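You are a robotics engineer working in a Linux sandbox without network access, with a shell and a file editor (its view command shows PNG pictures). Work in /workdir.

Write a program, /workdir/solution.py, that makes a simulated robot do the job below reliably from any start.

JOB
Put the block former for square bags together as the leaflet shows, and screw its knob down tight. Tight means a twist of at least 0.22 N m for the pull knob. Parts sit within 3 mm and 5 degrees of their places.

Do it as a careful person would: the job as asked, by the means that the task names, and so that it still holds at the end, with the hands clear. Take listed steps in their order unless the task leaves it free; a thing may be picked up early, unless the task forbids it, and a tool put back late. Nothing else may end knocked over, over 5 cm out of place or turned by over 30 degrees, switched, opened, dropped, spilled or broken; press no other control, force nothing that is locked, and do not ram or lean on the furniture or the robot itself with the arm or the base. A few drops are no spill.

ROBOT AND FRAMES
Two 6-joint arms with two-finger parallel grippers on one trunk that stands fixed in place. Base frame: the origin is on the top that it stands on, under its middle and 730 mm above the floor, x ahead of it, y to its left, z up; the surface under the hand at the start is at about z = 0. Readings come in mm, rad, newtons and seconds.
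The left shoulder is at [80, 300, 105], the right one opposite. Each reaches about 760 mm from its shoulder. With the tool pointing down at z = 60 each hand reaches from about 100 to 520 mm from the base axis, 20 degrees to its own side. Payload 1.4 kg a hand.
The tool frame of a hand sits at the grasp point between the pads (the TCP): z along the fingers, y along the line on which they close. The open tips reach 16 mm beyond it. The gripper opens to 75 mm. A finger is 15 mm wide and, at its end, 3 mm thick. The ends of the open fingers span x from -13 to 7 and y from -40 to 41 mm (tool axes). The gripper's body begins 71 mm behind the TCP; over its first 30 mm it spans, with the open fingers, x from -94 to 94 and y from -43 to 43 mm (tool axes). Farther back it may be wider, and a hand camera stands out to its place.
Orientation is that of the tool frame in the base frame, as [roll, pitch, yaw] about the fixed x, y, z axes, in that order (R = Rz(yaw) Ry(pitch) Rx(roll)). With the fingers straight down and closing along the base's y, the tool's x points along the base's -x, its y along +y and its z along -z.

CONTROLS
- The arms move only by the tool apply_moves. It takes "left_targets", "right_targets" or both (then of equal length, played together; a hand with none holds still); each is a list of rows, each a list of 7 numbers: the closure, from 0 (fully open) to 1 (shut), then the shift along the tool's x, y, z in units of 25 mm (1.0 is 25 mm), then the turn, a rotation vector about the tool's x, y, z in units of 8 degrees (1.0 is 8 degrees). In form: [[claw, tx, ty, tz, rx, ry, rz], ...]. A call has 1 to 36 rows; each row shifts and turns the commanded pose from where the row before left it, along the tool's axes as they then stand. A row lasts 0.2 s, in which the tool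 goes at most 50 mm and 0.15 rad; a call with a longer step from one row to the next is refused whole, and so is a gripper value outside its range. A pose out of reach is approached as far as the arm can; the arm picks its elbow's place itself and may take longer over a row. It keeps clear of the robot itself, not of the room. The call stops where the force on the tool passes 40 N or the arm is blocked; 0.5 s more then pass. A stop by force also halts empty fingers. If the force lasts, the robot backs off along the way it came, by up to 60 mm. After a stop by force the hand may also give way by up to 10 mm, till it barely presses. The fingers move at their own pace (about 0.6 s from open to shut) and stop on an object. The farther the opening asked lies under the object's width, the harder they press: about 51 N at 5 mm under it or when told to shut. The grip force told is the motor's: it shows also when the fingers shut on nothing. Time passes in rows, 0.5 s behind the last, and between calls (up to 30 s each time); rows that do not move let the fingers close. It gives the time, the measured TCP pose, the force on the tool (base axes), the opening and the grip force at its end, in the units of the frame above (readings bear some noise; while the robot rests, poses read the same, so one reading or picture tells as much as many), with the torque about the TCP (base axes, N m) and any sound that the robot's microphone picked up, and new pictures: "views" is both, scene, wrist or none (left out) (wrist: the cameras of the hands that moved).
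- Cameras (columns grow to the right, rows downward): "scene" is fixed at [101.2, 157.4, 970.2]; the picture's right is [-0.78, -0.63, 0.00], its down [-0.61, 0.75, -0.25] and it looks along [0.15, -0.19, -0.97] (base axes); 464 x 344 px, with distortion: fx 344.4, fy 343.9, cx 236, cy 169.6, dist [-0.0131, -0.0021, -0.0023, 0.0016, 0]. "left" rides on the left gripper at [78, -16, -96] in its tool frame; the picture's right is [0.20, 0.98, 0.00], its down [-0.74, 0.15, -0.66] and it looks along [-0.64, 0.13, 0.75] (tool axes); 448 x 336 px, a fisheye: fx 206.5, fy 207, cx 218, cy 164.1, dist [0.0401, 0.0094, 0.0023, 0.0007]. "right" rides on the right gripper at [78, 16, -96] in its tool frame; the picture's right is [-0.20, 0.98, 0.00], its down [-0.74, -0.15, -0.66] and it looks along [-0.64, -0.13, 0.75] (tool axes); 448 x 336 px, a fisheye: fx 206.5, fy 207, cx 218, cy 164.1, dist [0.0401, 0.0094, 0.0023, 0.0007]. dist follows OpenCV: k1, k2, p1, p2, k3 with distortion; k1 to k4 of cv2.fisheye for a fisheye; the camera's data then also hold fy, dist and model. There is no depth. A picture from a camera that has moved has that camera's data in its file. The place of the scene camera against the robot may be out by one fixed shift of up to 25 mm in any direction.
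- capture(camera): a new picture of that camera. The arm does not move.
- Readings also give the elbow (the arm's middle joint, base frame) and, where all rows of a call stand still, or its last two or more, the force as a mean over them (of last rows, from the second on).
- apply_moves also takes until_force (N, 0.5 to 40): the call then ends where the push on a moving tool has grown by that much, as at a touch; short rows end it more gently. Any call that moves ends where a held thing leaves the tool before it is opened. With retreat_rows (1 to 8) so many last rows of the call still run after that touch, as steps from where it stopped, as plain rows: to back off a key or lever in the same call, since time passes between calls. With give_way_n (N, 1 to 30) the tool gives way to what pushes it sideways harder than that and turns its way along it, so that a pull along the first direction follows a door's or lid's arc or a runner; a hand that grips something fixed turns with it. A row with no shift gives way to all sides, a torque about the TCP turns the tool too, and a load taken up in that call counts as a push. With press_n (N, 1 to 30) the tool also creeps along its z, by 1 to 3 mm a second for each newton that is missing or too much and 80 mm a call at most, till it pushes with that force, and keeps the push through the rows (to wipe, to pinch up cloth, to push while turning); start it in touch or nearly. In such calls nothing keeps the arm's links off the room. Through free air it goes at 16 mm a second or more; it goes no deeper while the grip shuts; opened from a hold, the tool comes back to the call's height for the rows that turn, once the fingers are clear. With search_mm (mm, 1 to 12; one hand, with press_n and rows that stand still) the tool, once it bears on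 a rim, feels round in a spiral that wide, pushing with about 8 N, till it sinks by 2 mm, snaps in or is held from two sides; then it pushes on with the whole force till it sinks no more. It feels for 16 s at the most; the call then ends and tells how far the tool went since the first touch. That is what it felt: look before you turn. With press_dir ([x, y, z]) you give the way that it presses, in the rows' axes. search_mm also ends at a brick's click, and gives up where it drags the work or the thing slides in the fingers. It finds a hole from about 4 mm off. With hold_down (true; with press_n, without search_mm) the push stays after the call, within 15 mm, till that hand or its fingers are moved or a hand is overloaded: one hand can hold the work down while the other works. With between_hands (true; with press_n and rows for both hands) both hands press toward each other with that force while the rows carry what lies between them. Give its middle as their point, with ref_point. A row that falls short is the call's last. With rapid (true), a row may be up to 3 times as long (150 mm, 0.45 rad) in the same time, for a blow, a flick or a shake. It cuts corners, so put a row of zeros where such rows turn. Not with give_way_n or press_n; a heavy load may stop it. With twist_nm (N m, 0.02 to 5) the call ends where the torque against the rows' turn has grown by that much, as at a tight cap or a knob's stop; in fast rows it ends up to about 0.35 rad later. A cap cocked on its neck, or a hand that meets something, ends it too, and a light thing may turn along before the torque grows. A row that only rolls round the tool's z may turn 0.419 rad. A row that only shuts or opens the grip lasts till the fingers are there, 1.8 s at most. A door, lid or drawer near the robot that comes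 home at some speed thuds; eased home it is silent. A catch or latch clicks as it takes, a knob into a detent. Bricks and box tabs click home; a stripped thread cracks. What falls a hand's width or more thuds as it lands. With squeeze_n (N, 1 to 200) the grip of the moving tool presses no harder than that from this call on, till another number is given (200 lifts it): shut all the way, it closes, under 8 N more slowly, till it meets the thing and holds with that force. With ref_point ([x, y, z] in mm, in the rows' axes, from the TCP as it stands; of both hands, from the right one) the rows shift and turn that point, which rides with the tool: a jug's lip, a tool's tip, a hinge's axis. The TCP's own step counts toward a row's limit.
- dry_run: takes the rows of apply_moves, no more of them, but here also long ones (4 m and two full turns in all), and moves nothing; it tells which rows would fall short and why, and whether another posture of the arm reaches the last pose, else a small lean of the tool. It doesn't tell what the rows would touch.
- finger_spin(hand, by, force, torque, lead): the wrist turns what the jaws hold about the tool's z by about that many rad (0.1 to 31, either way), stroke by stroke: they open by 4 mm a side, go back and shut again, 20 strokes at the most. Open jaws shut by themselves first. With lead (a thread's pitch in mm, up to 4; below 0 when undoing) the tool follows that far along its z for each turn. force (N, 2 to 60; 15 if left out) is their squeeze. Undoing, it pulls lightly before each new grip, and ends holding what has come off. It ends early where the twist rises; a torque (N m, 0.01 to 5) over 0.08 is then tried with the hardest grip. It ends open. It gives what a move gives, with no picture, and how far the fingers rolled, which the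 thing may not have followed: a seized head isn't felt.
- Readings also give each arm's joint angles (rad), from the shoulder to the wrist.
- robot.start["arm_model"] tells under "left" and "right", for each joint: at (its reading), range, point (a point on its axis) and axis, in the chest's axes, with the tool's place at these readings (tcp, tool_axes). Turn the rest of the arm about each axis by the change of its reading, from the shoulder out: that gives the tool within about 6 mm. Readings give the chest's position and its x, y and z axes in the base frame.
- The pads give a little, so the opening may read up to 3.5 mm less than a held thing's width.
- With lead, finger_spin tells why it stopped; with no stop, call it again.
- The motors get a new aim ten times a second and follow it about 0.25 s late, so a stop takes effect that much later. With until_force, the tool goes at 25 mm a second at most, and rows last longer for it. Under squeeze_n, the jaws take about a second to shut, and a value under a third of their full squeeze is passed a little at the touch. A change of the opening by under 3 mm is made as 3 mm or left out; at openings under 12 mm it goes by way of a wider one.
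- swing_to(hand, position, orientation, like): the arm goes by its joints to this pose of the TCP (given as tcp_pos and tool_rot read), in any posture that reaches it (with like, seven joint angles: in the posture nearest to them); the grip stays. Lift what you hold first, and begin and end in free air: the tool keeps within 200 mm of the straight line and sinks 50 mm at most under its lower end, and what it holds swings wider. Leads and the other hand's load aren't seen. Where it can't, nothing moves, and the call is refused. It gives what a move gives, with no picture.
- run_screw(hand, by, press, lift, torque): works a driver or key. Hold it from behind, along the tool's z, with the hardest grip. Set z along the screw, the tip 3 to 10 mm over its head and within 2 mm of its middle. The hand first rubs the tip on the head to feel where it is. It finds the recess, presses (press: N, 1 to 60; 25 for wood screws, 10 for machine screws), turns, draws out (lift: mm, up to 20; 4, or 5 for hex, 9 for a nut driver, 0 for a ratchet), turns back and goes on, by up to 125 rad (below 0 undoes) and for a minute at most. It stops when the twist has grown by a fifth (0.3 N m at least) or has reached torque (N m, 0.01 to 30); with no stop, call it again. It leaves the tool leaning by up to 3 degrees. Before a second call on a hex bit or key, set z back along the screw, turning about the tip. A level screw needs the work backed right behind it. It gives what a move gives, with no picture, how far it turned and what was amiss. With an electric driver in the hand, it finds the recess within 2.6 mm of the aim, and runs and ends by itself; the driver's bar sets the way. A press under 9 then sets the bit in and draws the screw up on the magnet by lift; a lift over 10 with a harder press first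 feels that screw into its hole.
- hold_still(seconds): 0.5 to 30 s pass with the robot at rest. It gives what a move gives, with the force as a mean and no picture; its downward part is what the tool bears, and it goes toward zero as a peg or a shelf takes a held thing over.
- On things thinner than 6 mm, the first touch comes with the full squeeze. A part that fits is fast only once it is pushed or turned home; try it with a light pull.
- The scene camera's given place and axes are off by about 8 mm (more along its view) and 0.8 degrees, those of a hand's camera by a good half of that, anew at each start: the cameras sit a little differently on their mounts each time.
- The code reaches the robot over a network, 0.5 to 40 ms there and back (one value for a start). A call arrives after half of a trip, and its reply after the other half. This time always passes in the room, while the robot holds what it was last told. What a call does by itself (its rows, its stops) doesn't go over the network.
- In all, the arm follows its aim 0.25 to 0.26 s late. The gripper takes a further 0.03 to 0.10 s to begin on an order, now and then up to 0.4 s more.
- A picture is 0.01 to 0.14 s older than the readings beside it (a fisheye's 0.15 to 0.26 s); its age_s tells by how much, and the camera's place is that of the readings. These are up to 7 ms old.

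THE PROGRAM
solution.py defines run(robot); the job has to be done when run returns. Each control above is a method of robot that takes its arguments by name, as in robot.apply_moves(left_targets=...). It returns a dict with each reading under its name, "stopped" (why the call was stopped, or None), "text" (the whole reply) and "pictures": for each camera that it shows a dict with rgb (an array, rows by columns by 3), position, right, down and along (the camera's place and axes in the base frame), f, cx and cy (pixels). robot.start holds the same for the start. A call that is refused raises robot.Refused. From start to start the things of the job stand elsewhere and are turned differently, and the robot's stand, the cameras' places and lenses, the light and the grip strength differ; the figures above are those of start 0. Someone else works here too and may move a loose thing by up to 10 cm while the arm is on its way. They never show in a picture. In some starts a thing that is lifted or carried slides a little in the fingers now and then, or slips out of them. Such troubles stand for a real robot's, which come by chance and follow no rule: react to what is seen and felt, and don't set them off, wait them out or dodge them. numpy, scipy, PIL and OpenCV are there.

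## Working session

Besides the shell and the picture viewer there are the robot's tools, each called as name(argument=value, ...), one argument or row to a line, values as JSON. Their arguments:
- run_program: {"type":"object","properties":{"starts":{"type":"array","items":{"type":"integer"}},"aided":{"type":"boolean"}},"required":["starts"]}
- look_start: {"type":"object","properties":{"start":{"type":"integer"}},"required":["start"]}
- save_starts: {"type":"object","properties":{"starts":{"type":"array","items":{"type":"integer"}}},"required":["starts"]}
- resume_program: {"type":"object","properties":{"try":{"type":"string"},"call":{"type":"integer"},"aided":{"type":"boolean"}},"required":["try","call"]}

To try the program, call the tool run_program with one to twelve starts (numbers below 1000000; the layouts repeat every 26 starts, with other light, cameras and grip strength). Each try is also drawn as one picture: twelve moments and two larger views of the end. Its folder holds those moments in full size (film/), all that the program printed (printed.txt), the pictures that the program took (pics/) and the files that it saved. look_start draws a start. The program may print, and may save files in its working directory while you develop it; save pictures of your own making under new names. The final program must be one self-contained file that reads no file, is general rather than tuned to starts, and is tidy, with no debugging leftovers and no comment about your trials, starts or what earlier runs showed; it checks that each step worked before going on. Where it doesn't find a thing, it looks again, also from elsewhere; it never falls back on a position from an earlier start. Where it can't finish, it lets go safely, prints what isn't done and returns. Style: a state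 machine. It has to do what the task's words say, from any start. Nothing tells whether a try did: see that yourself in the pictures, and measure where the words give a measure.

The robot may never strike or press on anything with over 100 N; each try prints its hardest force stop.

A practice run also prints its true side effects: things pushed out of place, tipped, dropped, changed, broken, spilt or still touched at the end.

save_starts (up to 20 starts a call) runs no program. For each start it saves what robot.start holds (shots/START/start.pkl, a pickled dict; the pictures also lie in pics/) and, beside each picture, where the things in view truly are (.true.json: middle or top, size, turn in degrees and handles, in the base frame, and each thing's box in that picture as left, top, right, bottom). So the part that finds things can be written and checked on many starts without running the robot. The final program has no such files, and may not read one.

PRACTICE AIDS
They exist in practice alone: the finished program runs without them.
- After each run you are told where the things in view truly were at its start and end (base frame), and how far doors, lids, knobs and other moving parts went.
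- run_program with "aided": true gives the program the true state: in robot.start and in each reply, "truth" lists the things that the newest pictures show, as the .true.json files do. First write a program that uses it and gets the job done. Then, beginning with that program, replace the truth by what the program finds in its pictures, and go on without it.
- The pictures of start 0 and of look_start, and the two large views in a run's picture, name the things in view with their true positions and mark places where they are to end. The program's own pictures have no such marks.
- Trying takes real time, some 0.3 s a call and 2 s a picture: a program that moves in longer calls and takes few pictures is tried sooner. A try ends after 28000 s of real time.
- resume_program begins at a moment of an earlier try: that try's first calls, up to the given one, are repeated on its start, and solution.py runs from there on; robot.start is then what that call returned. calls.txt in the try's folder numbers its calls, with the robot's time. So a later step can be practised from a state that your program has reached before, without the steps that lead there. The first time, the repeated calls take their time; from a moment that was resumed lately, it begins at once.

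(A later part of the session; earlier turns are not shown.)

```bash
cd /workdir && cat src/c_kinematics.py src/d_vision.py src/e_belief.py
```

```text
# ----------------------------------------------------------------------------
# Kinematics of one arm, as its motors read it; every function takes batches
# ----------------------------------------------------------------------------
MOVING_JOINTS = [0, 1, 3, 4, 5, 6]
FINGERS_DOWN = np.diag([-1.0, 1.0, -1.0])


def about(axis, angles):
    angles = np.asarray(angles, float)
    result = np.zeros(angles.shape + (3, 3))
    a, b = (axis + 1) % 3, (axis + 2) % 3
    result[..., axis, axis] = 1
    result[..., a, a] = result[..., b, b] = np.cos(angles)
    result[..., b, a] = np.sin(angles)
    result[..., a, b] = -np.sin(angles)
    return result


def aimed(position, heading, lean):
    """A tool pose with level jaws, whose fingers lean from straight down toward the heading."""
    return pose(position, about(2, heading) @ about(1, -lean) @ FINGERS_DOWN)


class Chain:
    """Base turn, three parallel hinges, a side swing and a roll, measured from the arm model."""

    def __init__(self, model, chest):
        at = np.array(model['at'])[MOVING_JOINTS]
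        points = np.array(model['point'])[MOVING_JOINTS] + chest
        axes = np.array(model['axis'])[MOVING_JOINTS]
        self.limits = np.array(model['range'])[MOVING_JOINTS]
        self.sign = -np.sign(axes[0, 2])
        self.base = points[0] * (1, 1, 0)
        wrist = points[5] + axes[5] * ((points[4] - points[5]) @ axes[5])
        heading = about(2, -self.sign * at[0])
        spots = [self.base, points[1], points[2], points[3], wrist]
        hinges = np.r_[0, np.cumsum(at[1:4])]
        self.links = np.array([(heading @ about(1, hinge)).T @ (end - start) * (1, 0, 1)
                               for hinge, start, end in zip(hinges, spots, spots[1:])])
        self.slants = np.arctan2(self.links[1:3, 0], self.links[1:3, 2])
        self.straight = self.slants[0] - self.slants[1]
        self.reach = np.zeros(3)
        self.reach = self.forward(at)[:3, :3].T @ (np.array(model['tcp']) + chest - wrist)

    def frames(self, joints):
        """Places of shoulder, elbow, wrist hinge and wrist centre; axes of the swung link and the tool."""
        joints = np.asarray(joints, float)
        heading = about(2, -self.sign * joints[..., 0])
        hinges = np.cumsum(joints[..., 1:4], -1)
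        spots = [self.base + heading @ self.links[0]]
        for index in range(3):
            spots.append(spots[-1] + (heading @ about(1, hinges[..., index])) @ self.links[index + 1])
        swung = heading @ about(1, hinges[..., 2] - np.pi) @ about(0, self.sign * (joints[..., 4] - np.pi / 2))
        return spots, swung, swung @ about(2, self.sign * joints[..., 5]) @ FINGERS_DOWN

    def forward(self, joints):
        spots, _, tool = self.frames(joints)
        result = np.zeros(tool.shape[:-2] + (4, 4))
        result[..., :3, :3], result[..., :3, 3], result[..., 3, 3] = tool, spots[3] + tool @ self.reach, 1
        return result

    def solve(self, tools):
        """Joint angles for tool poses, whatever the joints' limits; NaN where out of reach."""
        tools = np.asarray(tools, float)
        wrist = tools[..., :3, 3] - tools[..., :3, :3] @ self.reach - self.base
        heading = np.arctan2(wrist[..., 1], wrist[..., 0])
        rest = about(2, -heading) @ tools[..., :3, :3] @ FINGERS_DOWN
        swing = np.arcsin(np.clip(-rest[..., 1, 2], -1, 1))
        last = np.arctan2(rest[..., 0, 2], rest[..., 2, 2]) + np.pi
        roll = np.arctan2(rest[..., 1, 0], rest[..., 1, 1])
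        hinge = (about(2, -heading) @ wrist[..., None])[..., 0] - about(1, last) @ self.links[3] - self.links[0]
        span = np.hypot(hinge[..., 0], hinge[..., 2])
        upper, fore = np.linalg.norm(self.links[1:3], axis=1)
        with np.errstate(invalid='ignore'):
            bend = np.arccos((span ** 2 - upper ** 2 - fore ** 2) / (2 * upper * fore))
        first = (np.arctan2(hinge[..., 0], hinge[..., 2]) - self.slants[0]
                 - np.arctan2(fore * np.sin(bend), upper + fore * np.cos(bend)))
        second = bend + self.straight
        return np.stack([-self.sign * heading, first, second, wrap(last - first - second),
                         np.pi / 2 + self.sign * swing, self.sign * roll], -1)

    def slack(self, joints):
        """How far, in rad, the nearest joint is from an end of its range; a nearly straight elbow has little left."""
        room = np.minimum(joints - self.limits[:, 0], self.limits[:, 1] - joints).min(-1)
        room = np.minimum(room, (joints[..., 2] - self.straight) ** 2 / 3)
        return np.where(np.isnan(room), -1.0, room)

    def gravity(self, joints):
        """Rough torques of the arm's own weight about its joints, in N m."""
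        (shoulder, elbow, hinge, wrist), swung, tool = self.frames(joints)
        lumps = [(1.2, (shoulder + elbow) / 2), (1.0, (elbow + hinge) / 2), (0.85, wrist),
                 (0.7, wrist + tool @ (9.0, 0.0, 70.0))]
        across = about(2, -self.sign * np.asarray(joints)[..., 0])[..., 1]
        axes = [(shoulder, across, 0), (elbow, across, 1), (hinge, across, 2), (wrist, self.sign * swung[..., 0], 3)]
        torques = [sum((np.cross(centre - point, -9.81e-3 * mass * UP) * axis).sum(-1) for mass, centre in lumps[first:])
                   for point, axis, first in axes]
        return np.stack([0 * torques[0]] + torques + [0 * torques[0]], -1)
# ----------------------------------------------------------------------------
# Pictures, and fitting a shape's edges to them
# ----------------------------------------------------------------------------
# Mean and spread of redness, blueness and brightness, once the camera's cast is taken out
COLOURS = {'table': ((-0.13, 0.10, 4.72), (0.035, 0.028, 0.3)), 'sole': ((0.0, -0.01, 4.9), (0.025, 0.04, 0.3)),
           'core': ((0.20, -0.32, 4.4), (0.04, 0.06, 0.4)), 'filler': ((0.31, -0.21, 3.8), (0.07, 0.07, 0.42)),
           'gusset': ((-0.48, -0.27, 4.0), (0.12, 0.1, 0.45)), 'cover': ((0.22, -1.05, 4.6), (0.05, 0.22, 0.4)),
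           'knob': ((-0.03, 0.03, 3.6), (0.06, 0.05, 0.42))}


def hues_of(rgb):
    red, green, blue = np.log(cv2.GaussianBlur(rgb.astype(np.float32), (0, 0), 0.6) + 6).transpose(2, 0, 1)
    return np.stack([red - green, blue - green, (red + green + blue) / 3], -1)


def colour_cast(rgb):
    """How a camera's colours are off, judged by the blue table top, which has to be in the picture."""
    hues = hues_of(rgb).reshape(-1, 3)
    hues = hues[(hues[:, 2] > np.median(hues[:, 2]) - 0.3) & (hues[:, 1] > -0.08)]
    blueness = hues[:, 1] - hues[:, 0]
    table = hues[np.abs(blueness - np.percentile(blueness, 88) + 0.02) < 0.07]
    return np.median(table, axis=0) - COLOURS['table'][0]


def colour_shares(hues):
    """For each known colour, how likely each pixel is to show it."""
    odds = {name: (1 + (((hues - np.float32(mean)) / np.float32(spread)) ** 2).sum(-1) / 5) ** -4 / np.prod(spread)
            for name, (mean, spread) in COLOURS.items()}
    total = sum(odds.values()) + 0.5
    return {name: (value / total).astype(np.float32) for name, value in odds.items()}


class Picture:
    def __init__(self, data, cast):
        rgb = data['rgb'].astype(np.float32)
        self.height, self.width = rgb.shape[:2]
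        self.focal = np.array([data['f'], data.get('fy', data['f'])])
        self.middle = np.array([data['cx'], data['cy']])
        self.lens = np.array(data.get('dist', [0.0] * 5))
        self.fisheye = data.get('model') == 'fisheye'
        u, _, v = np.linalg.svd(np.array([data['right'], data['down'], data['along']]).T)
        self.told_pose = pose(data['position'], u @ v)
        unlit = (cv2.blur(rgb.max(2), (3, 3)) < 9).astype(np.uint8)
        rows, columns = np.indices(unlit.shape)
        unlit[np.hypot(columns - self.middle[0], rows - self.middle[1]) < 0.45 * self.width] = 0
        unlit *= self.fisheye
        self.usable = self.open_view = cv2.erode(1 - unlit, np.ones((7, 7), np.uint8), borderValue=0) > 0
        self.pixel_rays = self.rays(np.stack([columns, rows], -1))
        self.shares = colour_shares(hues_of(rgb) - np.float32(cast))
        grey = rgb.mean(2, keepdims=True)
        self.tones = np.concatenate([grey, 1.5 * (rgb - grey)], 2) * np.float32(np.exp(-cast[2]))

    def camera(self):
        return self.told_pose

    def project(self, points):
        """Pixels of points given in the camera's frame."""
        k = self.lens
        if self.fisheye:
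            aside = np.maximum(np.hypot(points[..., 0], points[..., 1]), 1e-9)
            angle = np.minimum(np.arctan2(aside, points[..., 2]), 1.7)
            a2 = angle * angle
            bent = angle * (1 + a2 * (k[0] + a2 * (k[1] + a2 * (k[2] + a2 * k[3]))))
            return points[..., :2] * (bent / aside)[..., None] * self.focal + self.middle
        flat = points[..., :2] / np.maximum(points[..., 2:], 1e-3)
        r2 = np.minimum((flat * flat).sum(-1, keepdims=True), 1.5)
        return flat * (1 + r2 * (k[0] + r2 * k[1])) * self.focal + self.middle

    def rays(self, pixels):
        """Unit rays through pixels, in the camera's frame."""
        flat = (np.asarray(pixels, float) - self.middle) / self.focal
        bent = np.maximum(np.linalg.norm(flat, axis=-1), 1e-9)
        k, size = self.lens, bent
        for _ in range(8):
            a2 = size * size
            size = bent / (1 + a2 * (k[0] + a2 * (k[1] + self.fisheye * a2 * (k[2] + a2 * k[3]))))
        angle = size if self.fisheye else np.arctan(size)
        return np.concatenate([flat * (np.sin(angle) / bent)[..., None], np.cos(angle)[..., None]], -1)

    def inside(self, pixels):
        column, row = np.round(pixels[..., 0]).astype(int), np.round(pixels[..., 1]).astype(int)
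        within = (column >= 0) & (column < self.width) & (row >= 0) & (row < self.height)
        return within & self.usable[np.clip(row, 0, self.height - 1), np.clip(column, 0, self.width - 1)]

    def look_up(self, image, pixels):
        """The values of an image at pixels; NaN outside the open view."""
        columns = np.clip(np.round(pixels[..., 0]), 0, self.width - 1).astype(int)
        rows = np.clip(np.round(pixels[..., 1]), 0, self.height - 1).astype(int)
        return np.where(self.open_view[rows, columns], image[rows, columns], np.nan)

    def window(self, shape, frame, pad):
        """The rows and columns in which a shape may show."""
        pixels = self.project(carry(frame, shape.skeleton))
        low = np.clip(pixels.min(0) - pad - 2, 0, (self.width, self.height)).astype(int)
        high = np.clip(pixels.max(0) + pad + 3, 0, (self.width, self.height)).astype(int)
        return slice(low[1], high[1]), slice(low[0], high[0])

    def silhouette(self, shape, frame, pad):
        """A window round a shape, and the shape's distance at each of its pixels."""
        window = self.window(shape, frame, pad)
        return window, self.depth_map([(shape, frame)], window)[window]

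    def depth_map(self, bodies, window=(slice(0, 10 ** 4),) * 2):
        depth = np.full((self.height, self.width), np.inf)
        for shape, frame in bodies:
            part = tuple(slice(max(a.start, b.start), min(a.stop, b.stop))
                         for a, b in zip(window, self.window(shape, frame, 0)))
            rays = self.pixel_rays[part]
            if rays.size:
                found = shape.entry(-frame[:3, :3].T @ frame[:3, 3], rays.reshape(-1, 3) @ frame[:3, :3])
                depth[part] = np.minimum(depth[part], found.reshape(rays.shape[:2]))
        return depth


def sample(image, pixels):
    grid = pixels.astype(np.float32).reshape(len(pixels), -1, 2)
    values = cv2.remap(image, grid[..., 0], grid[..., 1], cv2.INTER_LINEAR, borderMode=cv2.BORDER_REPLICATE)
    return values.reshape(pixels.shape[:-1] + image.shape[2:])


def hit_distance(rays, bodies, grow=0.0):
    """How far rays from the camera go before they meet one of the (shape, pose) bodies."""
    nearest = np.full(len(rays), np.inf)
    for shape, frame in bodies:
        centre = carry(frame, shape.centre)
        size = np.linalg.norm(rays, axis=1)
        close = np.linalg.norm(np.cross(rays, centre), axis=1) < (shape.radius + grow + 1) * size
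        if close.any():
            eye = -frame[:3, :3].T @ frame[:3, 3]
            nearest[close] = np.minimum(nearest[close], shape.entry(eye, rays[close] @ frame[:3, :3], grow))
    return nearest


class EdgeView:
    """The edge points of a shape that a camera sees, with their pixels, normals and weights."""

    def __init__(self, picture, shape, frame, others):
        points, along = carry(frame, shape.points), shape.along @ frame[:3, :3].T
        pixels = picture.project(points)
        tangent = (picture.project(points + 0.5 * along) - pixels) / 0.5
        scale = np.linalg.norm(tangent, axis=1)
        seen = picture.inside(pixels) & (scale > 0.12)
        seen[seen] = hit_distance(points[seen], [(shape, frame)], -0.12) > 1
        aside = np.cross(points[seen], along[seen])
        aside *= 0.2 / np.linalg.norm(aside, axis=1, keepdims=True)
        outline = seen.copy()
        outline[seen] = np.isinf(np.maximum(*[hit_distance(points[seen] + side * aside, [(shape, frame)])
                                              for side in (1, -1)]))
        if shape.outline_only:
            seen &= outline
        seen[seen] = hit_distance(points[seen], others, -0.1) > 1
        seen[seen] = hit_distance(points[seen], others, 1.5) > 1 - 4 / np.linalg.norm(points[seen], axis=1)
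        self.local, self.pixels, self.outline = shape.points[seen], pixels[seen], outline[seen]
        self.tangent = tangent[seen] / scale[seen, None]
        self.normal = np.stack([-self.tangent[:, 1], self.tangent[:, 0]], 1)
        offset = self.pixels[None] - self.pixels[:, None]
        across = np.abs((offset * self.normal[:, None]).sum(2))
        beside = np.abs((offset * self.tangent[:, None]).sum(2)) < 0.5 + 1.5 * scale[seen][None]
        parallel, owner = np.abs(self.tangent @ self.tangent.T), shape.owner[seen]
        rival = beside & (owner[None] != owner[:, None]) & (parallel > 0.85) & ((across > 0.35) | (parallel < 0.997))
        room = np.where(rival, across, 99).min(1, initial=99)
        self.room = np.where(self.outline, np.maximum(room, 6), room)
        self.weight = np.where(room > 2.5, 1, np.where(self.outline, 0.4, 0.04)) * np.minimum(scale[seen], 1.3)


def find_steps(image, view, reach):
    """Offset along its normal, and strength, of the colour step nearest each edge point."""
    offsets = np.arange(-reach - 1.5, reach + 1.6, 0.5)
    lines = view.pixels[:, None] + offsets[None, :, None] * view.normal[:, None]
    profile = sum(sample(image, lines + side * view.tangent[:, None]) for side in (-1.0, 0.0, 1.0)) / 3
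    profile = profile.reshape(len(lines), len(offsets), -1)
    slope = np.linalg.norm(profile[:, 4:] + profile[:, 3:-1] - profile[:, 1:-3] - profile[:, :-4], axis=2) / 2
    where = offsets[3:-3]
    left, mid, right = slope[:, :-2], slope[:, 1:-1], slope[:, 2:]
    width = np.clip(0.5 * view.room, 1.0, 0.7 * reach)[:, None]
    merit = np.where((mid >= left) & (mid > right), mid * np.exp(-0.5 * (where / width) ** 2), 0)
    best = merit.argmax(1)
    pick = np.arange(len(best)), best
    bend = np.minimum(left[pick] - 2 * mid[pick] + right[pick], -1e-6)
    found = where[best] + 0.5 * np.clip(0.5 * (left[pick] - right[pick]) / bend, -1, 1)
    return found, np.where(merit[pick] > 0, mid[pick], 0)


def edge_slopes(picture, frame, local, normal):
    """How each edge pixel moves along its normal with a step of the shape, in the shape's axes."""
    points = carry(frame, local)
    pixels = picture.project(points)
    push = np.stack([((picture.project(points + 0.05 * axis) - pixels) * normal).sum(1) / 0.05
                     for axis in frame[:3, :3].T], 1)
    return np.hstack([push, np.cross(local, push)]), pixels


class Match:
    """The pose of a shape that best fits the edges in a picture, near a guess of known spread."""

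    def __init__(self, picture, shape, guess, spread, start, others, reaches):
        self.frame, self.support, self.surprise = start, 0.0, 0.0
        self.range = length(carry(start, shape.centre))
        prior = np.linalg.inv(spread)
        for reach in reaches:
            self.view = view = EdgeView(picture, shape, self.frame, others)
            if view.weight.sum() < 3:
                return
            offset, strength = find_steps(picture.tones, view, reach)
            found = view.pixels + offset[:, None] * view.normal
            self.clarity = strength ** 2 / (strength ** 2 + shape.contrast ** 2)
            for sweep in range(3):
                slopes, pixels = edge_slopes(picture, self.frame, view.local, view.normal)
                self.miss = miss = ((found - pixels) * view.normal).sum(1)
                width = max(0.4, reach / (2.5 + 1.5 * sweep))
                weight = view.weight * self.clarity / (1 + (miss / width) ** 2) / max(0.5, reach / 4) ** 2
                information, pull = slopes.T @ (slopes * weight[:, None]), slopes.T @ (weight * miss)
                home = step_between(self.frame, guess)
                self.frame = self.frame @ nudge(np.linalg.solve(information + prior, pull + prior @ home))
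        counts = view.weight * np.where(view.outline, 1, 0.5)
        expected = np.where(view.outline, 1, 0.25 + 0.75 * self.clarity)
        self.support = counts @ (self.clarity / (1 + (miss / 0.8) ** 4)) / (counts @ expected)
        sight_line = self.frame[:3, :3].T @ carry(self.frame, shape.centre)
        floor = np.diag(np.r_[np.full(3, 0.0012 * self.range), np.full(3, (0.1 + 0.001 * self.range) * DEG)] ** 2)
        floor[:3, :3] += np.outer(sight_line, sight_line) * 0.004 ** 2
        soften = np.linalg.inv(np.eye(6) + information @ floor)
        self.information, self.rest = soften @ information, soften @ -prior @ step_between(self.frame, guess)
        self.pull = self.pull_toward(guess)
        self.surprise = step_between(guess, self.frame) @ np.linalg.solve(spread + floor, step_between(guess, self.frame))

    def pull_toward(self, frame):
        return self.rest + self.information @ step_between(frame, self.frame)
# ----------------------------------------------------------------------------
# One Kalman filter over the arms' calibration errors and the parts' poses
# ----------------------------------------------------------------------------
class Belief:
    """Holds the covariance; each owner keeps its own values and takes corrections."""

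    def __init__(self):
        self.spread = np.zeros((0, 0))
        self.owners = []

    def enrol(self, owner, sigma):
        owner.slot = np.arange(len(self.spread), len(self.spread) + len(sigma))
        self.spread = np.pad(self.spread, (0, len(sigma)))
        self.owners.append(owner)
        self.fade(owner.slot, 0, sigma)

    def fade(self, slot, keep, sigma):
        """Keep only a share of what is known of some values, and add this much doubt."""
        self.spread[slot] *= keep
        self.spread[:, slot] *= keep
        self.spread[slot, slot] += np.square(sigma)

    def tie(self, slot, other, slopes, sigma):
        """From now on some values follow others, within this much play."""
        self.spread[slot] = slopes @ self.spread[other]
        self.spread[:, slot] = self.spread[:, other] @ slopes.T
        self.spread[np.ix_(slot, slot)] += sigma @ sigma.T

    def foresee(self, slopes):
        return slopes @ self.spread @ slopes.T

    def update(self, slopes, information, pull):
        """Take in a measured pose, given by its information matrix and its pull on the foreseen one."""
        gain = self.spread @ slopes.T @ np.linalg.inv(np.eye(6) + information @ self.foresee(slopes))
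        step = gain @ pull
        self.spread -= gain @ information @ slopes @ self.spread
        self.spread = (self.spread + self.spread.T) / 2
        for owner in self.owners:
            owner.correct(step[owner.slot])
```

```bash
cd /workdir && cat src/f_arm.py src/h_room.py
```

```text
# ----------------------------------------------------------------------------
# An arm: where it truly is, what room it takes, and how it is moved
# ----------------------------------------------------------------------------
class Trouble(Exception):
    """A step did not work out."""


class Stopped(Trouble):
    """The robot ended a move early."""


def spread_of(mm, degrees):
    return np.r_[np.broadcast_to(mm, 3), np.broadcast_to(degrees, 3) * DEG]


STAND, OFFSET, SAG, DRIFT, MOUNT = (slice(6 * index, 6 * index + 6) for index in range(5))
ARM_DOUBT = np.r_[spread_of(4.0, 0.8), np.full(6, 1.4 * DEG), np.array([0, 0.1, 0.3, 1.2, 2.0, 0]) * DEG,
                  spread_of(0.7, 0.22), spread_of((2.6, 2.8, 4.8), 0.4)]
# Per joint, in rad: how far the command has to lead it either way, the least move that it makes
# cleanly, and the error that is not worth a move; then by how many rows it trails the shoulder
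FRICTION_LEAD = np.array([[-5, -13, -20, -14, -12, -9], [5, 11, 7, 10, 12, 9]]) * 1e-3
RUN_UP = np.array([14, 14, 25, 25, 20, 20]) * 1e-3
JOINT_TOLERANCE = np.array([1.0, 1.5, 1.5, 1.5, 1.5, 5.0]) * 1e-3
SLOWNESS = np.array([0, 0, 0, 0.5, 0.4, 0.4])
STIFFNESS = np.array([80, 80, 80, 20, 20, 20])


@functools.lru_cache(maxsize=None)
def hand_balls(side, opening):
    """Balls (x, y, z, radius) that cover the hand, fingers first."""
    balls = []
    for sign, z in itertools.product((1, -1), (14, 7, 0, -10, -22, -36, -54)):
        radius = np.interp(-z, (-14, 14, 56), (2.0, 3.6, 12.5))
        front, back = 7 - radius, np.interp(-z, (-16, 33, 56), (-6, -41, -60)) + radius
        for x in np.linspace(back, front, 3 if z > -15 else 4):
            balls.append((x, sign * (opening / 2 + radius), z, radius))
    balls += [(x, y, -80, 17) for x in (-82, -56, -30, -4) for y in (-38, -13, 13, 38)]
    toward = -16 if side == 'left' else 16
    balls += [(-44, 0, -112, 36), (10, 0, -112, 16), (35, toward / 3, -112, 15), (58, toward / 2, -112, 16),
              (85, toward, -105, 25)]
    return np.array(balls, float)


class Arm:
    def __init__(self, rig, side):
        start = rig.robot.start
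        self.rig, self.side = rig, side
        self.inward = -1 if side == 'left' else 1
        self.chain = Chain(start['arm_model'][side], np.array(start['chest position']))
        self.read(start)
        self.command, self.in_step = self.told_tool, False
        self.cast = colour_cast(start['pictures'][side]['rgb'])
        self.told_mount = inverse(self.told_tool) @ Picture(start['pictures'][side], self.cast).told_pose
        self.errors = np.zeros(len(ARM_DOUBT))
        self.looked_from = self.joints
        self.leads = collections.defaultdict(FRICTION_LEAD.copy)
        self.closure, self.load = 0.0, None
        rig.belief.enrol(self, ARM_DOUBT)

    def read(self, reply):
        turned_by = Rotation.from_euler('xyz', reply[self.side + '_tool_rot']).as_matrix()
        self.told_tool = pose(reply[self.side + '_tcp_pos'], turned_by)
        self.joints = self.chain.solve(self.told_tool)
        self.opening, self.twist = reply[self.side + '_opening'], reply[self.side + '_moment'][2]
        self.told_joints = list(reply[self.side + '_joint angles'])

    def correct(self, step):
        self.errors += step

    # Where it truly is
    def stand(self):
        return pose(self.chain.base) @ nudge(self.errors[STAND]) @ pose(-self.chain.base)

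    def bend(self, joints):
        return self.errors[OFFSET] + self.errors[SAG] * self.chain.gravity(joints)

    def tool(self, joints=None):
        joints = self.joints if joints is None else joints
        return self.stand() @ self.chain.forward(joints + self.bend(joints)) @ nudge(self.errors[DRIFT])

    def mount(self):
        return self.told_mount @ nudge(self.errors[MOUNT])

    def solve(self, tools):
        """The joint readings at which the tool truly stands in these poses."""
        true = self.chain.solve(inverse(self.stand()) @ tools @ inverse(nudge(self.errors[DRIFT])))
        return true - self.bend(true - self.bend(true))

    def slack(self, tools):
        return self.chain.slack(self.solve(tools))

    def eased(self, tool):
        """Joints for a pose, leaning it outward as little as the joints' ranges call for."""
        outward = tool[:3, 3] - self.chain.base
        axis = np.cross(outward, UP) / length(outward[:2])
        joints = self.solve(np.array([spun(tool, tool[:3, 3], lean * DEG, axis) for lean in range(0, 62, 2)]))
        return joints[np.minimum(self.chain.slack(joints), 0.06).argmax()]

    def posture(self, bearing, radius, height, lean, roll=0.0):
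        """Joints for a pose given round the arm's base; bearing and roll count toward the other arm."""
        heading = self.inward * bearing * DEG
        spot = self.chain.base + (radius * np.cos(heading), radius * np.sin(heading), height)
        return self.solve(aimed(spot, heading + self.inward * roll * DEG, lean * DEG))

    def balls(self, joints, opening, load=None):
        """Centres and radii of balls that cover hand, load, wrist and forearm, for a batch of joints."""
        (_, elbow, hinge, wrist), swung, axes = self.chain.frames(joints + self.bend(joints))
        hand = hand_balls(self.side, round(opening))
        if load is not None:
            points = carry(load.frame, load.shape.points[::len(load.shape.points) // 70])
            hand = np.vstack([hand, np.c_[points, np.ones(len(points))]])
        centres = wrist[:, None] + (hand[:, :3] + self.chain.reach) @ axes.transpose(0, 2, 1)
        links = [wrist, wrist + 58 * swung[..., 0]] + [hinge + share * (elbow - hinge) for share in (0, .25, .5, .75, 1)]
        centres = np.concatenate([centres, np.stack(links, 1)], 1)
        return carry(self.stand(), centres), np.r_[hand[:, 3], np.full(len(links), 46.0)]

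    # How it is moved
    @property
    def lead(self):
        return self.leads[self.load and self.load.kind]

    def lead_for(self, way):
        return np.where(way > 0, self.lead[1], self.lead[0])

    def waypoints(self, start, end, pace):
        """A straight line in joint space, cut into rows."""
        marks = self.chain.forward(np.linspace(start, end, 9))
        steps = np.array([step_between(a, b) for a, b in zip(marks, marks[1:])])
        count = 8 * max(np.linalg.norm(steps[:, :3], axis=1).max() / pace,
                        np.linalg.norm(steps[:, 3:], axis=1).max() / min(0.12, pace / 200))
        return list(np.linspace(start, end, max(1, int(np.ceil(count))) + 1)[1:])

    def row(self, step=np.zeros(6)):
        return [float(value) for value in np.r_[self.closure, step[:3] / 25, step[3:] / (8 * DEG)]]

    def send(self, rows, **options):
        for first in range(0, len(rows), 36):
            reply = self.rig.call('apply_moves', **{self.side + '_targets': rows[first:first + 36]}, **options)
            if reply['stopped'] or 'out of reach' in reply['text']:
                self.command, self.in_step = self.told_tool, False
                raise Stopped(f"the {self.side} arm stopped: {reply['stopped'] or 'out of reach'}")
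        return reply

    def follow(self, path, pace=30.0, **options):
        """Take the command through these joint angles, with the slow wrist joints a little ahead."""
        marks = [self.chain.solve(self.command)]
        for joints in path + path[-1:]:
            marks += self.waypoints(marks[-1], joints, pace)
        ahead = marks[1:] + SLOWNESS * np.clip(np.diff(marks, axis=0), -0.03, 0.03)
        low, high = self.chain.limits.T
        rows = []
        for tool in self.chain.forward(np.clip(ahead, low + 0.01, high - 0.01)):
            rows.append(self.row(step_between(self.command, tool)))
            self.command = tool
        return self.send(rows, **options)

    def glide(self, goal, way, learning, pace, run_up=None):
        """Command each joint as far beyond its goal as friction held it back before; way 0 leaves it at rest."""
        resting = (self.chain.solve(self.command) + self.joints + self.lead.mean(0)) / 2
        path = [] if run_up is None else [goal - run_up + self.lead_for(-way)] * 2 + [goal - run_up + self.lead_for(way)]
        self.follow([np.where(way == 0, resting, joints) for joints in path + [goal + self.lead_for(way)]], pace)
        self.lead[(way > 0).astype(int), np.arange(6)] += np.clip(goal - self.joints, -learning, learning) * (way != 0)
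        np.clip(self.lead, FRICTION_LEAD - 0.05, FRICTION_LEAD + 0.05, out=self.lead)

    def miss(self, goal, point):
        """How far, in mm, a point of the tool is from its goal; height and turn count for less."""
        tool = self.tool()
        off = carry(tool, point) - carry(goal, point)
        return max(length(off[:2]), abs(off[2]) / 2, length(step_between(tool, goal)[3:]) / DEG / 1.5)

    def settle(self, goal, tolerance, point):
        """Come down to a pose exactly: joints stick, so each try repeats the same short run from above."""
        joints = self.solve(goal)
        if self.chain.slack(joints) < 0.005:
            raise Trouble(f'a pose is out of reach for the {self.side} arm')
        run_up = 4 * (joints - self.solve(shift(z=2.5) @ goal))
        way = np.where(run_up < 0, -1, 1)
        for attempt in range(9):
            miss = self.miss(goal, point)
            if miss < tolerance * (1 + attempt / 8):
                return
            if miss > 6 and attempt > 2:
                self.lead[:] = FRICTION_LEAD
                raise Trouble(f'the {self.side} arm does not come to rest where it should')
            wrong = np.abs(joints - self.joints) > JOINT_TOLERANCE
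            wrong[1:4] = True
            self.glide(joints, way * wrong, 0.02, 6.0, way * np.maximum(np.abs(run_up), RUN_UP))

    def creep(self, poses, point=np.zeros(3), give=np.inf, learning=0.004, pace=6.0):
        """Go through poses one by one; False if something held the hand back by more than it may give."""
        course = carry(poses[-1], point) - carry(self.tool(), point)
        before = self.joints
        for goal in poses:
            joints = self.eased(goal)
            step, error = joints - before, joints - self.joints
            way = np.where(np.abs(step) > 0.005, np.sign(step), np.sign(error) * (np.abs(error) > 0.005))
            self.glide(joints, way, learning, pace)
            before = joints
            if (carry(goal, point) - carry(self.tool(), point)) @ course > give * length(course):
                return False
        return True

    def sweep(self, poses, push=0.0, **options):
        """Go through closely spaced poses in one run, pushing straight down with so many newtons."""
        joints = self.solve(np.array(poses))
        if not (self.chain.slack(joints) > 0).all():
            raise Trouble(f'a pose is out of reach for the {self.side} arm')
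        heights = self.chain.forward(joints[-1] + 1e-3 * np.eye(7, 6))[:, 2, 3]
        way = np.clip(np.gradient(joints, axis=0) / 0.004, -1, 1)
        friction = self.lead.mean(0) + way * (self.lead[1] - self.lead[0]) / 2
        self.follow(list(joints + friction - push * (heights[:6] - heights[6]) / STIFFNESS)[1:], 24.0, **options)

    def can_reach(self, tool):
        """Ask the robot whether it would go straight to a pose, or shy away from its own body."""
        row = self.row(step_between(self.command, self.chain.forward(self.solve(tool))))
        return 'fall short' not in self.rig.robot.dry_run(**{self.side + '_targets': [row]})['text']

    def relax(self):
        """Stop pushing against whatever the hand has met."""
        self.follow([self.joints + self.lead.mean(0)])

    def set_opening(self, opening, **options):
        self.closure = 1 - opening / FULL_OPENING
        self.send([self.row()] * 2, **options)

    def picture(self):
        return self.send([self.row()], views='wrist')['pictures'][self.side]

    def get_in_step(self):
        """After a stop the command is only roughly known; in free air, set it anew."""
        if not self.in_step:
            angles = Rotation.from_matrix(self.told_tool[:3, :3]).as_euler('xyz')
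            self.command, self.in_step = self.told_tool, True
            self.rig.call('swing_to', hand=self.side, position=self.command[:3, 3].tolist(),
                          orientation=angles.tolist(), like=self.told_joints)


class Rig:
    def __init__(self, robot):
        self.robot, self.belief = robot, Belief()
        self.arms = [Arm(self, side) for side in ('left', 'right')]
        self.arms[0].other, self.arms[1].other = self.arms[::-1]

    def call(self, control, **arguments):
        try:
            reply = getattr(self.robot, control)(**arguments)
        except self.robot.Refused as refusal:
            raise Trouble(f'{control} was refused: {refusal}') from refusal
        for arm in self.arms:
            arm.read(reply)
        return reply
# ----------------------------------------------------------------------------
# Keeping clear of things, and finding a way between them
# ----------------------------------------------------------------------------
MARGIN = 22.0
JOINT_TRAVEL = np.array([350, 400, 300, 170, 170, 110])
POST = [box((-50, -50, 0), (50, 50, 110)), box((-36, -36, 0), (36, 36, 1000))]
ARM_FOOT_RADIUS = 68.0
WALL = box((-3000, -10, -3000), (3000, 3000, 3000))


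def leaflet_planes():
    planes = LEAFLET.planes[0].copy()
    planes[:, 3] -= 12 + 35 * np.abs(planes[:, 0])
    return np.vstack([planes, (0, 0, 1, -LEAFLET_RIDGE[2] - 12)])


class Room:
    """What one arm has to keep clear of: convex bodies, the table, the arms' feet and, if asked, the other arm."""

    def __init__(self, scene, arm, parts=None, extra=(), with_other=True):
        self.scene, self.arm = scene, arm
        if parts is None:
            parts = [part for part in scene.parts if part.holder is not arm]
            parts += [Part(SEATS[name].kind, place) for name, place in scene.doubtful_seats()]
        bodies = [planes @ inverse(part.where()) for part in parts for planes in part.shape.boxes]
        bodies += [box(each.chain.base - MOUNTING_PLATE, each.chain.base + MOUNTING_PLATE) for each in scene.rig.arms]
        bodies += POST + [leaflet_planes() @ inverse(scene.leaflet), WALL @ inverse(scene.wall)] + list(extra)
        self.planes = np.array(bodies, np.float32).transpose(1, 0, 2).reshape(-1, 4)
        self.balls = np.array([(*each.chain.base[:2], z, ARM_FOOT_RADIUS) for each in scene.rig.arms for z in (15, 60, 105)])
        if with_other:
            centres, radii = arm.other.balls(arm.other.joints[None], arm.other.opening)
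            self.balls = np.vstack([self.balls, np.c_[centres[0], radii + 8]])

    def gaps(self, centres, radii):
        """The distance of each ball from the nearest body."""
        flat = centres.reshape(-1, 3).astype(np.float32)
        gaps = (self.planes[:, :3] @ flat.T + self.planes[:, 3:]).reshape(6, -1, len(flat)).max(0).min(0)
        gaps = np.minimum(gaps, np.where(self.scene.clutter_at(flat), flat[:, 2] - CLUTTER_HEIGHT, np.inf))
        gaps = np.minimum(gaps, (cdist(self.balls[:, :3], flat) - self.balls[:, 3:]).min(0))
        return gaps.reshape(centres.shape[:-1]) - radii

    def clearance(self, joints, opening, load=None):
        """For each set of joints: the gap to the nearest thing, and the height of the lowest point."""
        result = []
        for batch in np.array_split(joints, len(joints) // 300 + 1):
            centres, radii = self.arm.balls(batch, opening, load)
            heights = centres[..., 2] - radii
            gaps = np.minimum(self.gaps(centres, radii).min(1), heights[:, radii > 14].min(1))
            result.append(np.stack([gaps, heights.min(1)], 1))
        return np.vstack(result)

    def viewpoints(self, target, distances):
        """The joints at which the hand's camera has a free view of a point, and the camera's places."""
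        arm, tools, eyes = self.arm, [], []
        for heading, lean, distance in itertools.product(range(-150, 181, 30), (5, 20, 35), distances):
            tool = aimed((0, 0, 0), heading * DEG, lean * DEG)
            eyes.append(target - distance * aimed((0, 0, 0), heading * DEG, (lean + 20) * DEG)[:3, 2])
            tools.append(pose(eyes[-1] - carry(tool, arm.mount()[:3, 3])) @ tool)
        joints, eyes = np.nan_to_num(arm.solve(np.array(tools))), np.array(eyes)
        in_sight = self.gaps(np.linspace(eyes, 0.35 * eyes + 0.65 * target, 8), 0).min(0) > 0
        free = (arm.chain.slack(joints) > 0.08) & (self.clearance(joints, arm.opening) > (MARGIN, 110)).all(1)
        return joints[free & in_sight], eyes[free & in_sight]

    def route(self, goal):
        """Postures that lead to the goal, over the parts' tops if that can be done."""
        arm = self.arm
        nodes = [arm.joints, goal]
        for tool in arm.tool(arm.joints), arm.tool(goal):
            inward = (arm.chain.base - tool[:3, 3]) * (1, 1, 0) / length((arm.chain.base - tool[:3, 3])[:2])
            nodes += [arm.eased(pose(up * UP + back * inward) @ tool) for up in (40, 90, 150, 200) for back in (0, up / 2)]
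        nodes += [arm.posture(bearing, radius, height, lean) for bearing in range(-80, 101, 20)
                  for radius, height, lean in ((200, 265, 30), (320, 265, 32), (200, 350, 45), (420, 270, 45))]
        nodes = np.array(nodes[:2] + [node for node in nodes[2:] if arm.chain.slack(node) > 0.03])
        for height, margin in ((STUD_TOP + 12, MARGIN), (50, MARGIN), (20, MARGIN / 2)):
            path = self.shortest_way(nodes, np.array([margin, height]))
            if path:
                return path
        raise Trouble(f'there is no free way for the {arm.side} arm')

    def shortest_way(self, nodes, wanted):
        """The wanted gap and height have to be kept, except close to the two ends, where less is there."""
        arm = self.arm
        ends = self.clearance(nodes[:2], arm.opening, arm.load) - (1.5, 4)
        spots = arm.chain.forward(nodes[:2])[:, :3, 3]

        def free(joints):
            away = cdist(arm.chain.forward(joints)[:, :3, 3], spots)[..., None]
            needed = np.minimum(wanted, (ends + away * (0.15, 0.45)).min(1))
            return (self.clearance(joints, arm.opening, arm.load) >= needed).all(1)

        nodes = nodes[free(nodes)]
        costs, checked = cdist(nodes * JOINT_TRAVEL, nodes * JOINT_TRAVEL) + 30, set()
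        while True:
            distances, previous = dijkstra(costs, indices=0, return_predecessors=True)
            if np.isinf(distances[1]):
                return None
            path = [1]
            while path[0]:
                path.insert(0, previous[path[0]])
            for edge in set(zip(path, path[1:])) - checked:
                if free(np.linspace(*nodes[list(edge)], int(costs[edge] / 14) + 2)).all():
                    checked.add(edge)
                else:
                    costs[edge] = costs[edge[::-1]] = np.inf
            if checked.issuperset(zip(path, path[1:])):
                return list(nodes[path[1:]])
```

```bash
cd /workdir && sed -n 1,290p src/g_scene.py
```

```text
# ----------------------------------------------------------------------------
# What is on the table, as the hand cameras show it
# ----------------------------------------------------------------------------
ON_TABLE = spread_of((0, 0, 0.1), (0.05, 0.05, 0))
IN_HAND = spread_of((2.0, 0.5, 2.0), (0.7, 2.0, 0.7))
# Ever wilder guesses of how a held part has moved: mm down, mm aside, degrees of swing, and their doubt
SLIPS = [((0, 3, 6, 10), (0,), (0,), 1), ((-4, 0, 5, 10, 16), (-6, 0, 6), range(-24, 25, 8), 4),
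         ((0, 8), (0,), range(-96, 97, 8), 4)]
TABLE_CELLS = np.stack(np.meshgrid(np.arange(-100, 900, 10.0), np.arange(-800, 800, 10.0), 0.0, indexing='ij'), -1)[:, :, 0]
CLUTTER_HEIGHT = 42.0
# Half the size of the plate on which an arm stands
MOUNTING_PLATE = np.array([44.0, 104.0, 10.0])


def doubt_on_table(mm, degrees):
    return ON_TABLE + spread_of((mm, mm, 0), (0, 0, degrees))


def lattice(step, count):
    """Level points round the origin, so many steps to each side."""
    return np.array(at_height(itertools.product(step * np.arange(-count, count + 1), repeat=2), 0.0))


def both(matrix):
    return np.kron(np.eye(2), matrix)


def footprint_gap(shape, frame, points):
    """How far, seen from above, points lie outside a shape's bounding box."""
    local = carry(inverse(frame), points * (1, 1, 0) + UP * carry(frame, shape.centre)[2])
    return np.linalg.norm(np.maximum(np.maximum(shape.low - local, local - shape.high), 0), axis=-1)


class Part:
    """A part whose pose is kept in the base frame, or in the tool frame of the arm that holds it."""

    def __init__(self, kind, frame):
        self.kind, self.shape, self.frame = kind, SHAPES[kind], frame
        self.holder, self.seat = None, None
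        self.trust, self.nearest, self.sight, self.match = 0, np.inf, None, None

    def correct(self, step):
        self.frame = pose(self.frame[:3, 3] + step[:3], rotation(step[3:]) @ self.frame[:3, :3])

    def where(self):
        return self.frame if self.holder is None else self.holder.tool() @ self.frame

    def middle(self):
        return carry(self.where(), self.shape.centre)


class Sight(Picture):
    """A picture from a hand camera, with the arm's joints at that moment."""

    def __init__(self, arm, data):
        super().__init__(data, arm.cast)
        self.arm, self.joints = arm, arm.joints
        self.explanations, self.former_missed = {}, False
        self.hand = hand_shape(round(arm.opening * 2) / 2)
        self.hand_depth = self.depth_map([self.own_hand()])
        self.open_view = self.usable & (cv2.dilate(np.isfinite(self.hand_depth).astype(np.uint8), np.ones((5, 5))) == 0)

    def camera(self):
        return self.arm.tool(self.joints) @ self.arm.mount()

    def own_hand(self):
        return self.hand, inverse(self.arm.mount())

    def frame_of(self, part):
        if part.holder is self.arm:
            return inverse(self.arm.mount()) @ part.frame
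        return inverse(self.camera()) @ part.where()

    def camera_slopes(self):
        """How the camera moves, in its own axes, with each of the arm's errors."""
        camera, errors, slopes = self.camera(), self.arm.errors, []
        for index in range(len(errors)):
            errors[index] += 1e-4
            slopes.append(step_between(camera, self.camera()) / 1e-4)
            errors[index] -= 1e-4
        return np.array(slopes).T

    def slopes(self, frame, camera_slopes, part=None, in_hand=False):
        """How a thing seen at this pose moves, in its own axes, with all that the filter estimates."""
        slopes = np.zeros((6, len(self.arm.rig.belief.spread)))
        moved = np.vstack([camera_slopes[:3] + np.cross(camera_slopes[3:].T, frame[:3, 3]).T, camera_slopes[3:]])
        used = MOUNT if in_hand else slice(None)
        slopes[:, self.arm.slot[used]] = -(both(frame[:3, :3].T) @ moved)[:, used]
        if part is not None:
            slopes[:, part.slot] = both(part.frame[:3, :3].T)
        return slopes

    def patches(self, kind, ignored=False):
        """Area and middle of each patch that has a part's colour."""
        mask = np.uint8((self.shares[kind] > 0.5) & self.open_view & np.logical_not(ignored))
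        _, _, stats, centres = cv2.connectedComponentsWithStats(cv2.morphologyEx(mask, cv2.MORPH_OPEN, np.ones((3, 3))))
        return [(area, tuple(centre.round())) for area, centre in zip(stats[1:, cv2.CC_STAT_AREA], centres[1:]) if area > 30]

    def agreement(self, kind, window=slice(None)):
        """1 where a part's colour shows, -1 where the table does, and a little under 0 for anything else."""
        return 1.25 * self.shares[kind][window] - 0.75 * self.shares['table'][window] - 0.25

    def overlay(self, kind, frame, hidden, reach):
        """Slide a part's silhouette over its colour: best score, its pixel shift, and the share in view."""
        window, depth = self.silhouette(SHAPES[kind], frame, reach + 4)
        body = np.isfinite(depth)
        if body.sum() < 12:
            return 0.0, np.zeros(2), 0.0
        ring = (cv2.dilate(body.astype(np.uint8), np.ones((7, 7))) > 0) & ~body
        if kind == 'sole':
            body[body] = carry(inverse(frame), self.pixel_rays[window][body] * depth[body, None])[:, 2] < PLATE_HEIGHT + 1
        body = cv2.erode(body.astype(np.uint8), np.ones((3, 3))) > 0
        shown = self.usable[window] & (hidden[window] > np.where(np.isfinite(depth), depth, depth.min()) - 2)
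        scores = sum(cv2.matchTemplate(np.pad(gain * shown, reach).astype(np.float32), mask.astype(np.float32), cv2.TM_CCORR)
                     for gain, mask in ((self.agreement(kind, window), body), (-0.6 * self.shares[kind][window], ring)))
        row, column = np.unravel_index(scores.argmax(), scores.shape)
        return scores.max(), np.array([column, row]) - reach, (body & shown).sum()

    def locate(self, kind, guesses, spread, others, tries=1, slide=True):
        """The best match for a part, starting from those of the guessed poses that fit its colour best."""
        shape = SHAPES[kind]
        hidden = np.minimum(self.hand_depth, self.depth_map(others, self.window(shape, guesses[0], 60)))
        starts = []
        for guess in guesses:
            moves = np.vstack([edge_slopes(self, guess, shape.centre[None], normal[None])[0] for normal in np.eye(2)])
            doubt = moves @ spread @ moves.T
            reach = int(min(40, 3 * np.sqrt(np.trace(doubt))))
            score, moved, _ = self.overlay(kind, guess, hidden, reach * (slide and reach > 2))
            starts.append((score, guess, guess @ nudge(spread @ moves.T @ np.linalg.solve(doubt, moved))))
        starts.sort(key=lambda start: -start[0])
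        reaches = (5, 3, 2, 2) if reach > 2 else (3, 2, 2)
        best = None
        for _, guess, start in starts[:tries]:
            match = Match(self, shape, guess, spread, start, others + [self.own_hand()], reaches)
            score, _, match.area = self.overlay(kind, match.frame, hidden, 0)
            match.colour = score / max(match.area, 1)
            match.merit = match.support + 0.5 * match.colour - 0.002 * match.surprise
            if best is None or match.merit > best.merit:
                best = match
        return best


class Scene:
    def __init__(self, rig):
        self.rig, self.belief = rig, rig.belief
        self.parts, self.seated, self.sights = [], {}, []
        self.leaflet, self.wall, self.shaken = None, None, False
        self.bare = np.zeros(TABLE_CELLS.shape[:2], bool)
        self.cluttered = ~self.bare
        overview = rig.robot.start['pictures']['scene']
        self.overview = Picture(overview, colour_cast(overview['rgb']))

    def bodies(self, sight, without=None):
        """All known things but one, in the frame of a camera."""
        bodies = [(part.shape, sight.frame_of(part)) for part in self.parts if part is not without]
        if self.leaflet is not None:
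            bodies.append((LEAFLET, inverse(sight.camera()) @ self.leaflet))
        other = sight.arm.other
        return bodies + [(hand_shape(round(other.opening)), inverse(sight.camera()) @ other.tool())]

    def loose(self, kind=None):
        return [part for part in self.parts if not part.holder and not part.seat and kind in (None, part.kind)]

    def free_seats(self, kind=None):
        return [name for name, seat in SEATS.items() if name not in self.seated and kind in (None, seat.kind)]

    def missing(self):
        """The kinds of which fewer parts are known than the former needs."""
        return list(collections.Counter(seat.kind for seat in SEATS.values())
                    - collections.Counter(part.kind for part in self.parts))

    def doubtful_seats(self):
        """The seats into which a lost part may have dropped, with the pose that it would have there."""
        return [(name, self.seated['sole'].frame @ SEATS[name].place) for name in self.free_seats()
                if SEATS[name].kind in self.missing() and SEATS[name].anchor in self.seated]

    def misfit(self, name):
        """How far a seated part is from its place on the sole: mm aside, mm up, and degrees."""
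        part, place = self.seated[name], self.seated['sole'].frame @ SEATS[name].place
        step = step_between(place, most_like(part.kind, part.frame, place))
        return np.array([length(step[:2]), step[2], length(step[3:]) / DEG])

    def look(self, arm, search=False):
        sight = Sight(arm, arm.picture())
        self.study(sight, search or bool(self.missing()))
        return sight

    def forget(self, part):
        self.parts = [other for other in self.parts if other is not part]
        self.seated.pop(part.seat, None)
        part.seat = None

    def take(self, part, arm):
        """The jaws have shut on a part, which squares it up between them."""
        frame = inverse(arm.tool()) @ part.frame
        nearest = frame[:3, np.abs(frame[1, :3]).argmax()]
        square = np.cross(nearest * np.sign(nearest[1]), (0, 1, 0))
        frame = pose(matrix=rotation(square)) @ frame
        part.frame = shift(y=-carry(frame, part.shape.centre)[1]) @ frame
        self.seated.pop(part.seat, None)
        part.holder, part.seat, arm.load = arm, None, part
        self.belief.fade(part.slot, 0, 1.5 * IN_HAND)

    def let_go(self, arm, seat=None):
        """The part in the hand now rests on the table, or in the named seat."""
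        part, arm.load = arm.load, None
        part.frame = shift(z=SEATS[seat].place[2, 3] if seat else 0.0) @ at_rest(part.kind, part.where())
        part.holder, part.seat, part.nearest = None, seat, np.inf
        self.belief.fade(part.slot, 0, doubt_on_table(6, 4))
        if seat:
            self.seated[seat] = part

    def jostle(self, mm, degrees):
        """The former may have been pushed as a whole, and its parts within their play."""
        self.belief.fade(self.seated['sole'].slot, 1, doubt_on_table(mm, degrees))
        for name, seat in SEATS.items():
            if name in self.seated and seat.anchor:
                part, anchor = self.seated[name], self.seated[seat.anchor]
                place = anchor.frame @ inverse(SEATS[seat.anchor].place) @ seat.place
                step = step_between(place, most_like(part.kind, part.frame, place))
                part.frame = place @ nudge(step * (0.5, 0.5, 1, 0.5, 0.5, 1 if seat.anchor == 'sole' else 0.5))
                slopes = np.eye(6)
                slopes[:3, 3:] = np.cross(np.eye(3), part.frame[:3, 3] - anchor.frame[:3, 3]).T
                play = spread_of(seat.play[:3], (0.15, 0.15, seat.play[3]))
                self.belief.tie(part.slot, anchor.slot, slopes, both(part.frame[:3, :3]) * play)

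    def table_seen(self):
        seen = np.zeros(TABLE_CELLS.shape[:2], bool)
        for sight in [self.overview] + self.sights:
            pixels = sight.project(carry(inverse(sight.camera()), TABLE_CELLS))
            seen |= sight.inside(pixels) & (sight.look_up(sight.shares['table'], pixels) > 0.7)
        return seen

    def map_table(self):
        """Where no picture shows the bare table or a known thing, something else may be lying."""
        self.bare |= self.table_seen()
        for arm in self.rig.arms:
            self.bare |= (np.abs(TABLE_CELLS - arm.chain.base) < MOUNTING_PLATE + 20).all(-1)
        for part in self.loose():
            self.bare |= footprint_gap(part.shape, part.frame, TABLE_CELLS) < 25
        patches = cv2.morphologyEx(np.uint8(~self.bare), cv2.MORPH_OPEN, np.ones((5, 5)))
        self.cluttered = cv2.dilate(patches, np.ones((7, 7))) > 0

    def clutter_at(self, points):
        cells = np.round((points[..., :2] - TABLE_CELLS[0, 0, :2]) / 10).astype(int)
        cells = np.clip(cells, 0, np.array(self.cluttered.shape) - 1)
        return self.cluttered[cells[..., 0], cells[..., 1]]

    def measure_mount(self, sight):
        """The outline of the fingers tells how the camera sits on the hand."""
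        for _ in range(2):
            hand, guess = sight.own_hand()
            slopes = sight.slopes(guess, sight.camera_slopes(), in_hand=True)
            spread = self.belief.foresee(slopes)
            starts = [shift(x, y) @ guess for x in (-4, 0, 4) for y in (-4, 0, 4)]
            match = max((Match(sight, hand, guess, spread, start, [], (6, 4, 2, 2)) for start in starts),
                        key=lambda match: match.support)
            if match.support > 0.8:
                self.belief.update(slopes, match.information, match.pull)
                sight.hand_depth = sight.depth_map([sight.own_hand()])
                return True
        return False

    def settle_drift(self, sight):
        """The small errors that the arm's model leaves change as the arm moves on."""
        arm = sight.arm
        keep = np.exp(-0.02 - length(sight.joints - arm.looked_from) / 0.6)
        self.belief.fade(arm.slot[DRIFT], keep, ARM_DOUBT[DRIFT] * np.sqrt(1 - keep ** 2))
        arm.errors[DRIFT] *= keep
        arm.looked_from = sight.joints

    def study(self, sight, search=True):
        """Follow the known parts in a picture, then look in it for others."""
        self.settle_drift(sight)
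        camera_slopes = sight.camera_slopes()
        parts = sorted(self.parts, key=lambda part: length(sight.frame_of(part)[:3, 3]))
        missed = [part for part in parts if part.holder in (None, sight.arm) and not self.follow(sight, part, camera_slopes)]
        if any(part.seat and not self.is_buried(part) for part in missed):
            self.find_former(sight, camera_slopes, self.top_part() in missed or not self.former_in(sight))
            sight.former_missed = not self.former_in(sight)
        if search and self.former_in(sight):
            self.search_seats(sight, camera_slopes)
        while search and self.search(sight, camera_slopes):
            pass

    def former_in(self, sight):
        return any(part.sight is sight for part in self.seated.values() if part.kind != 'knob' and not self.is_buried(part))

    def is_buried(self, part):
        """Under its blocks only a rim of the sole shows, which mirrors the table's colour."""
```

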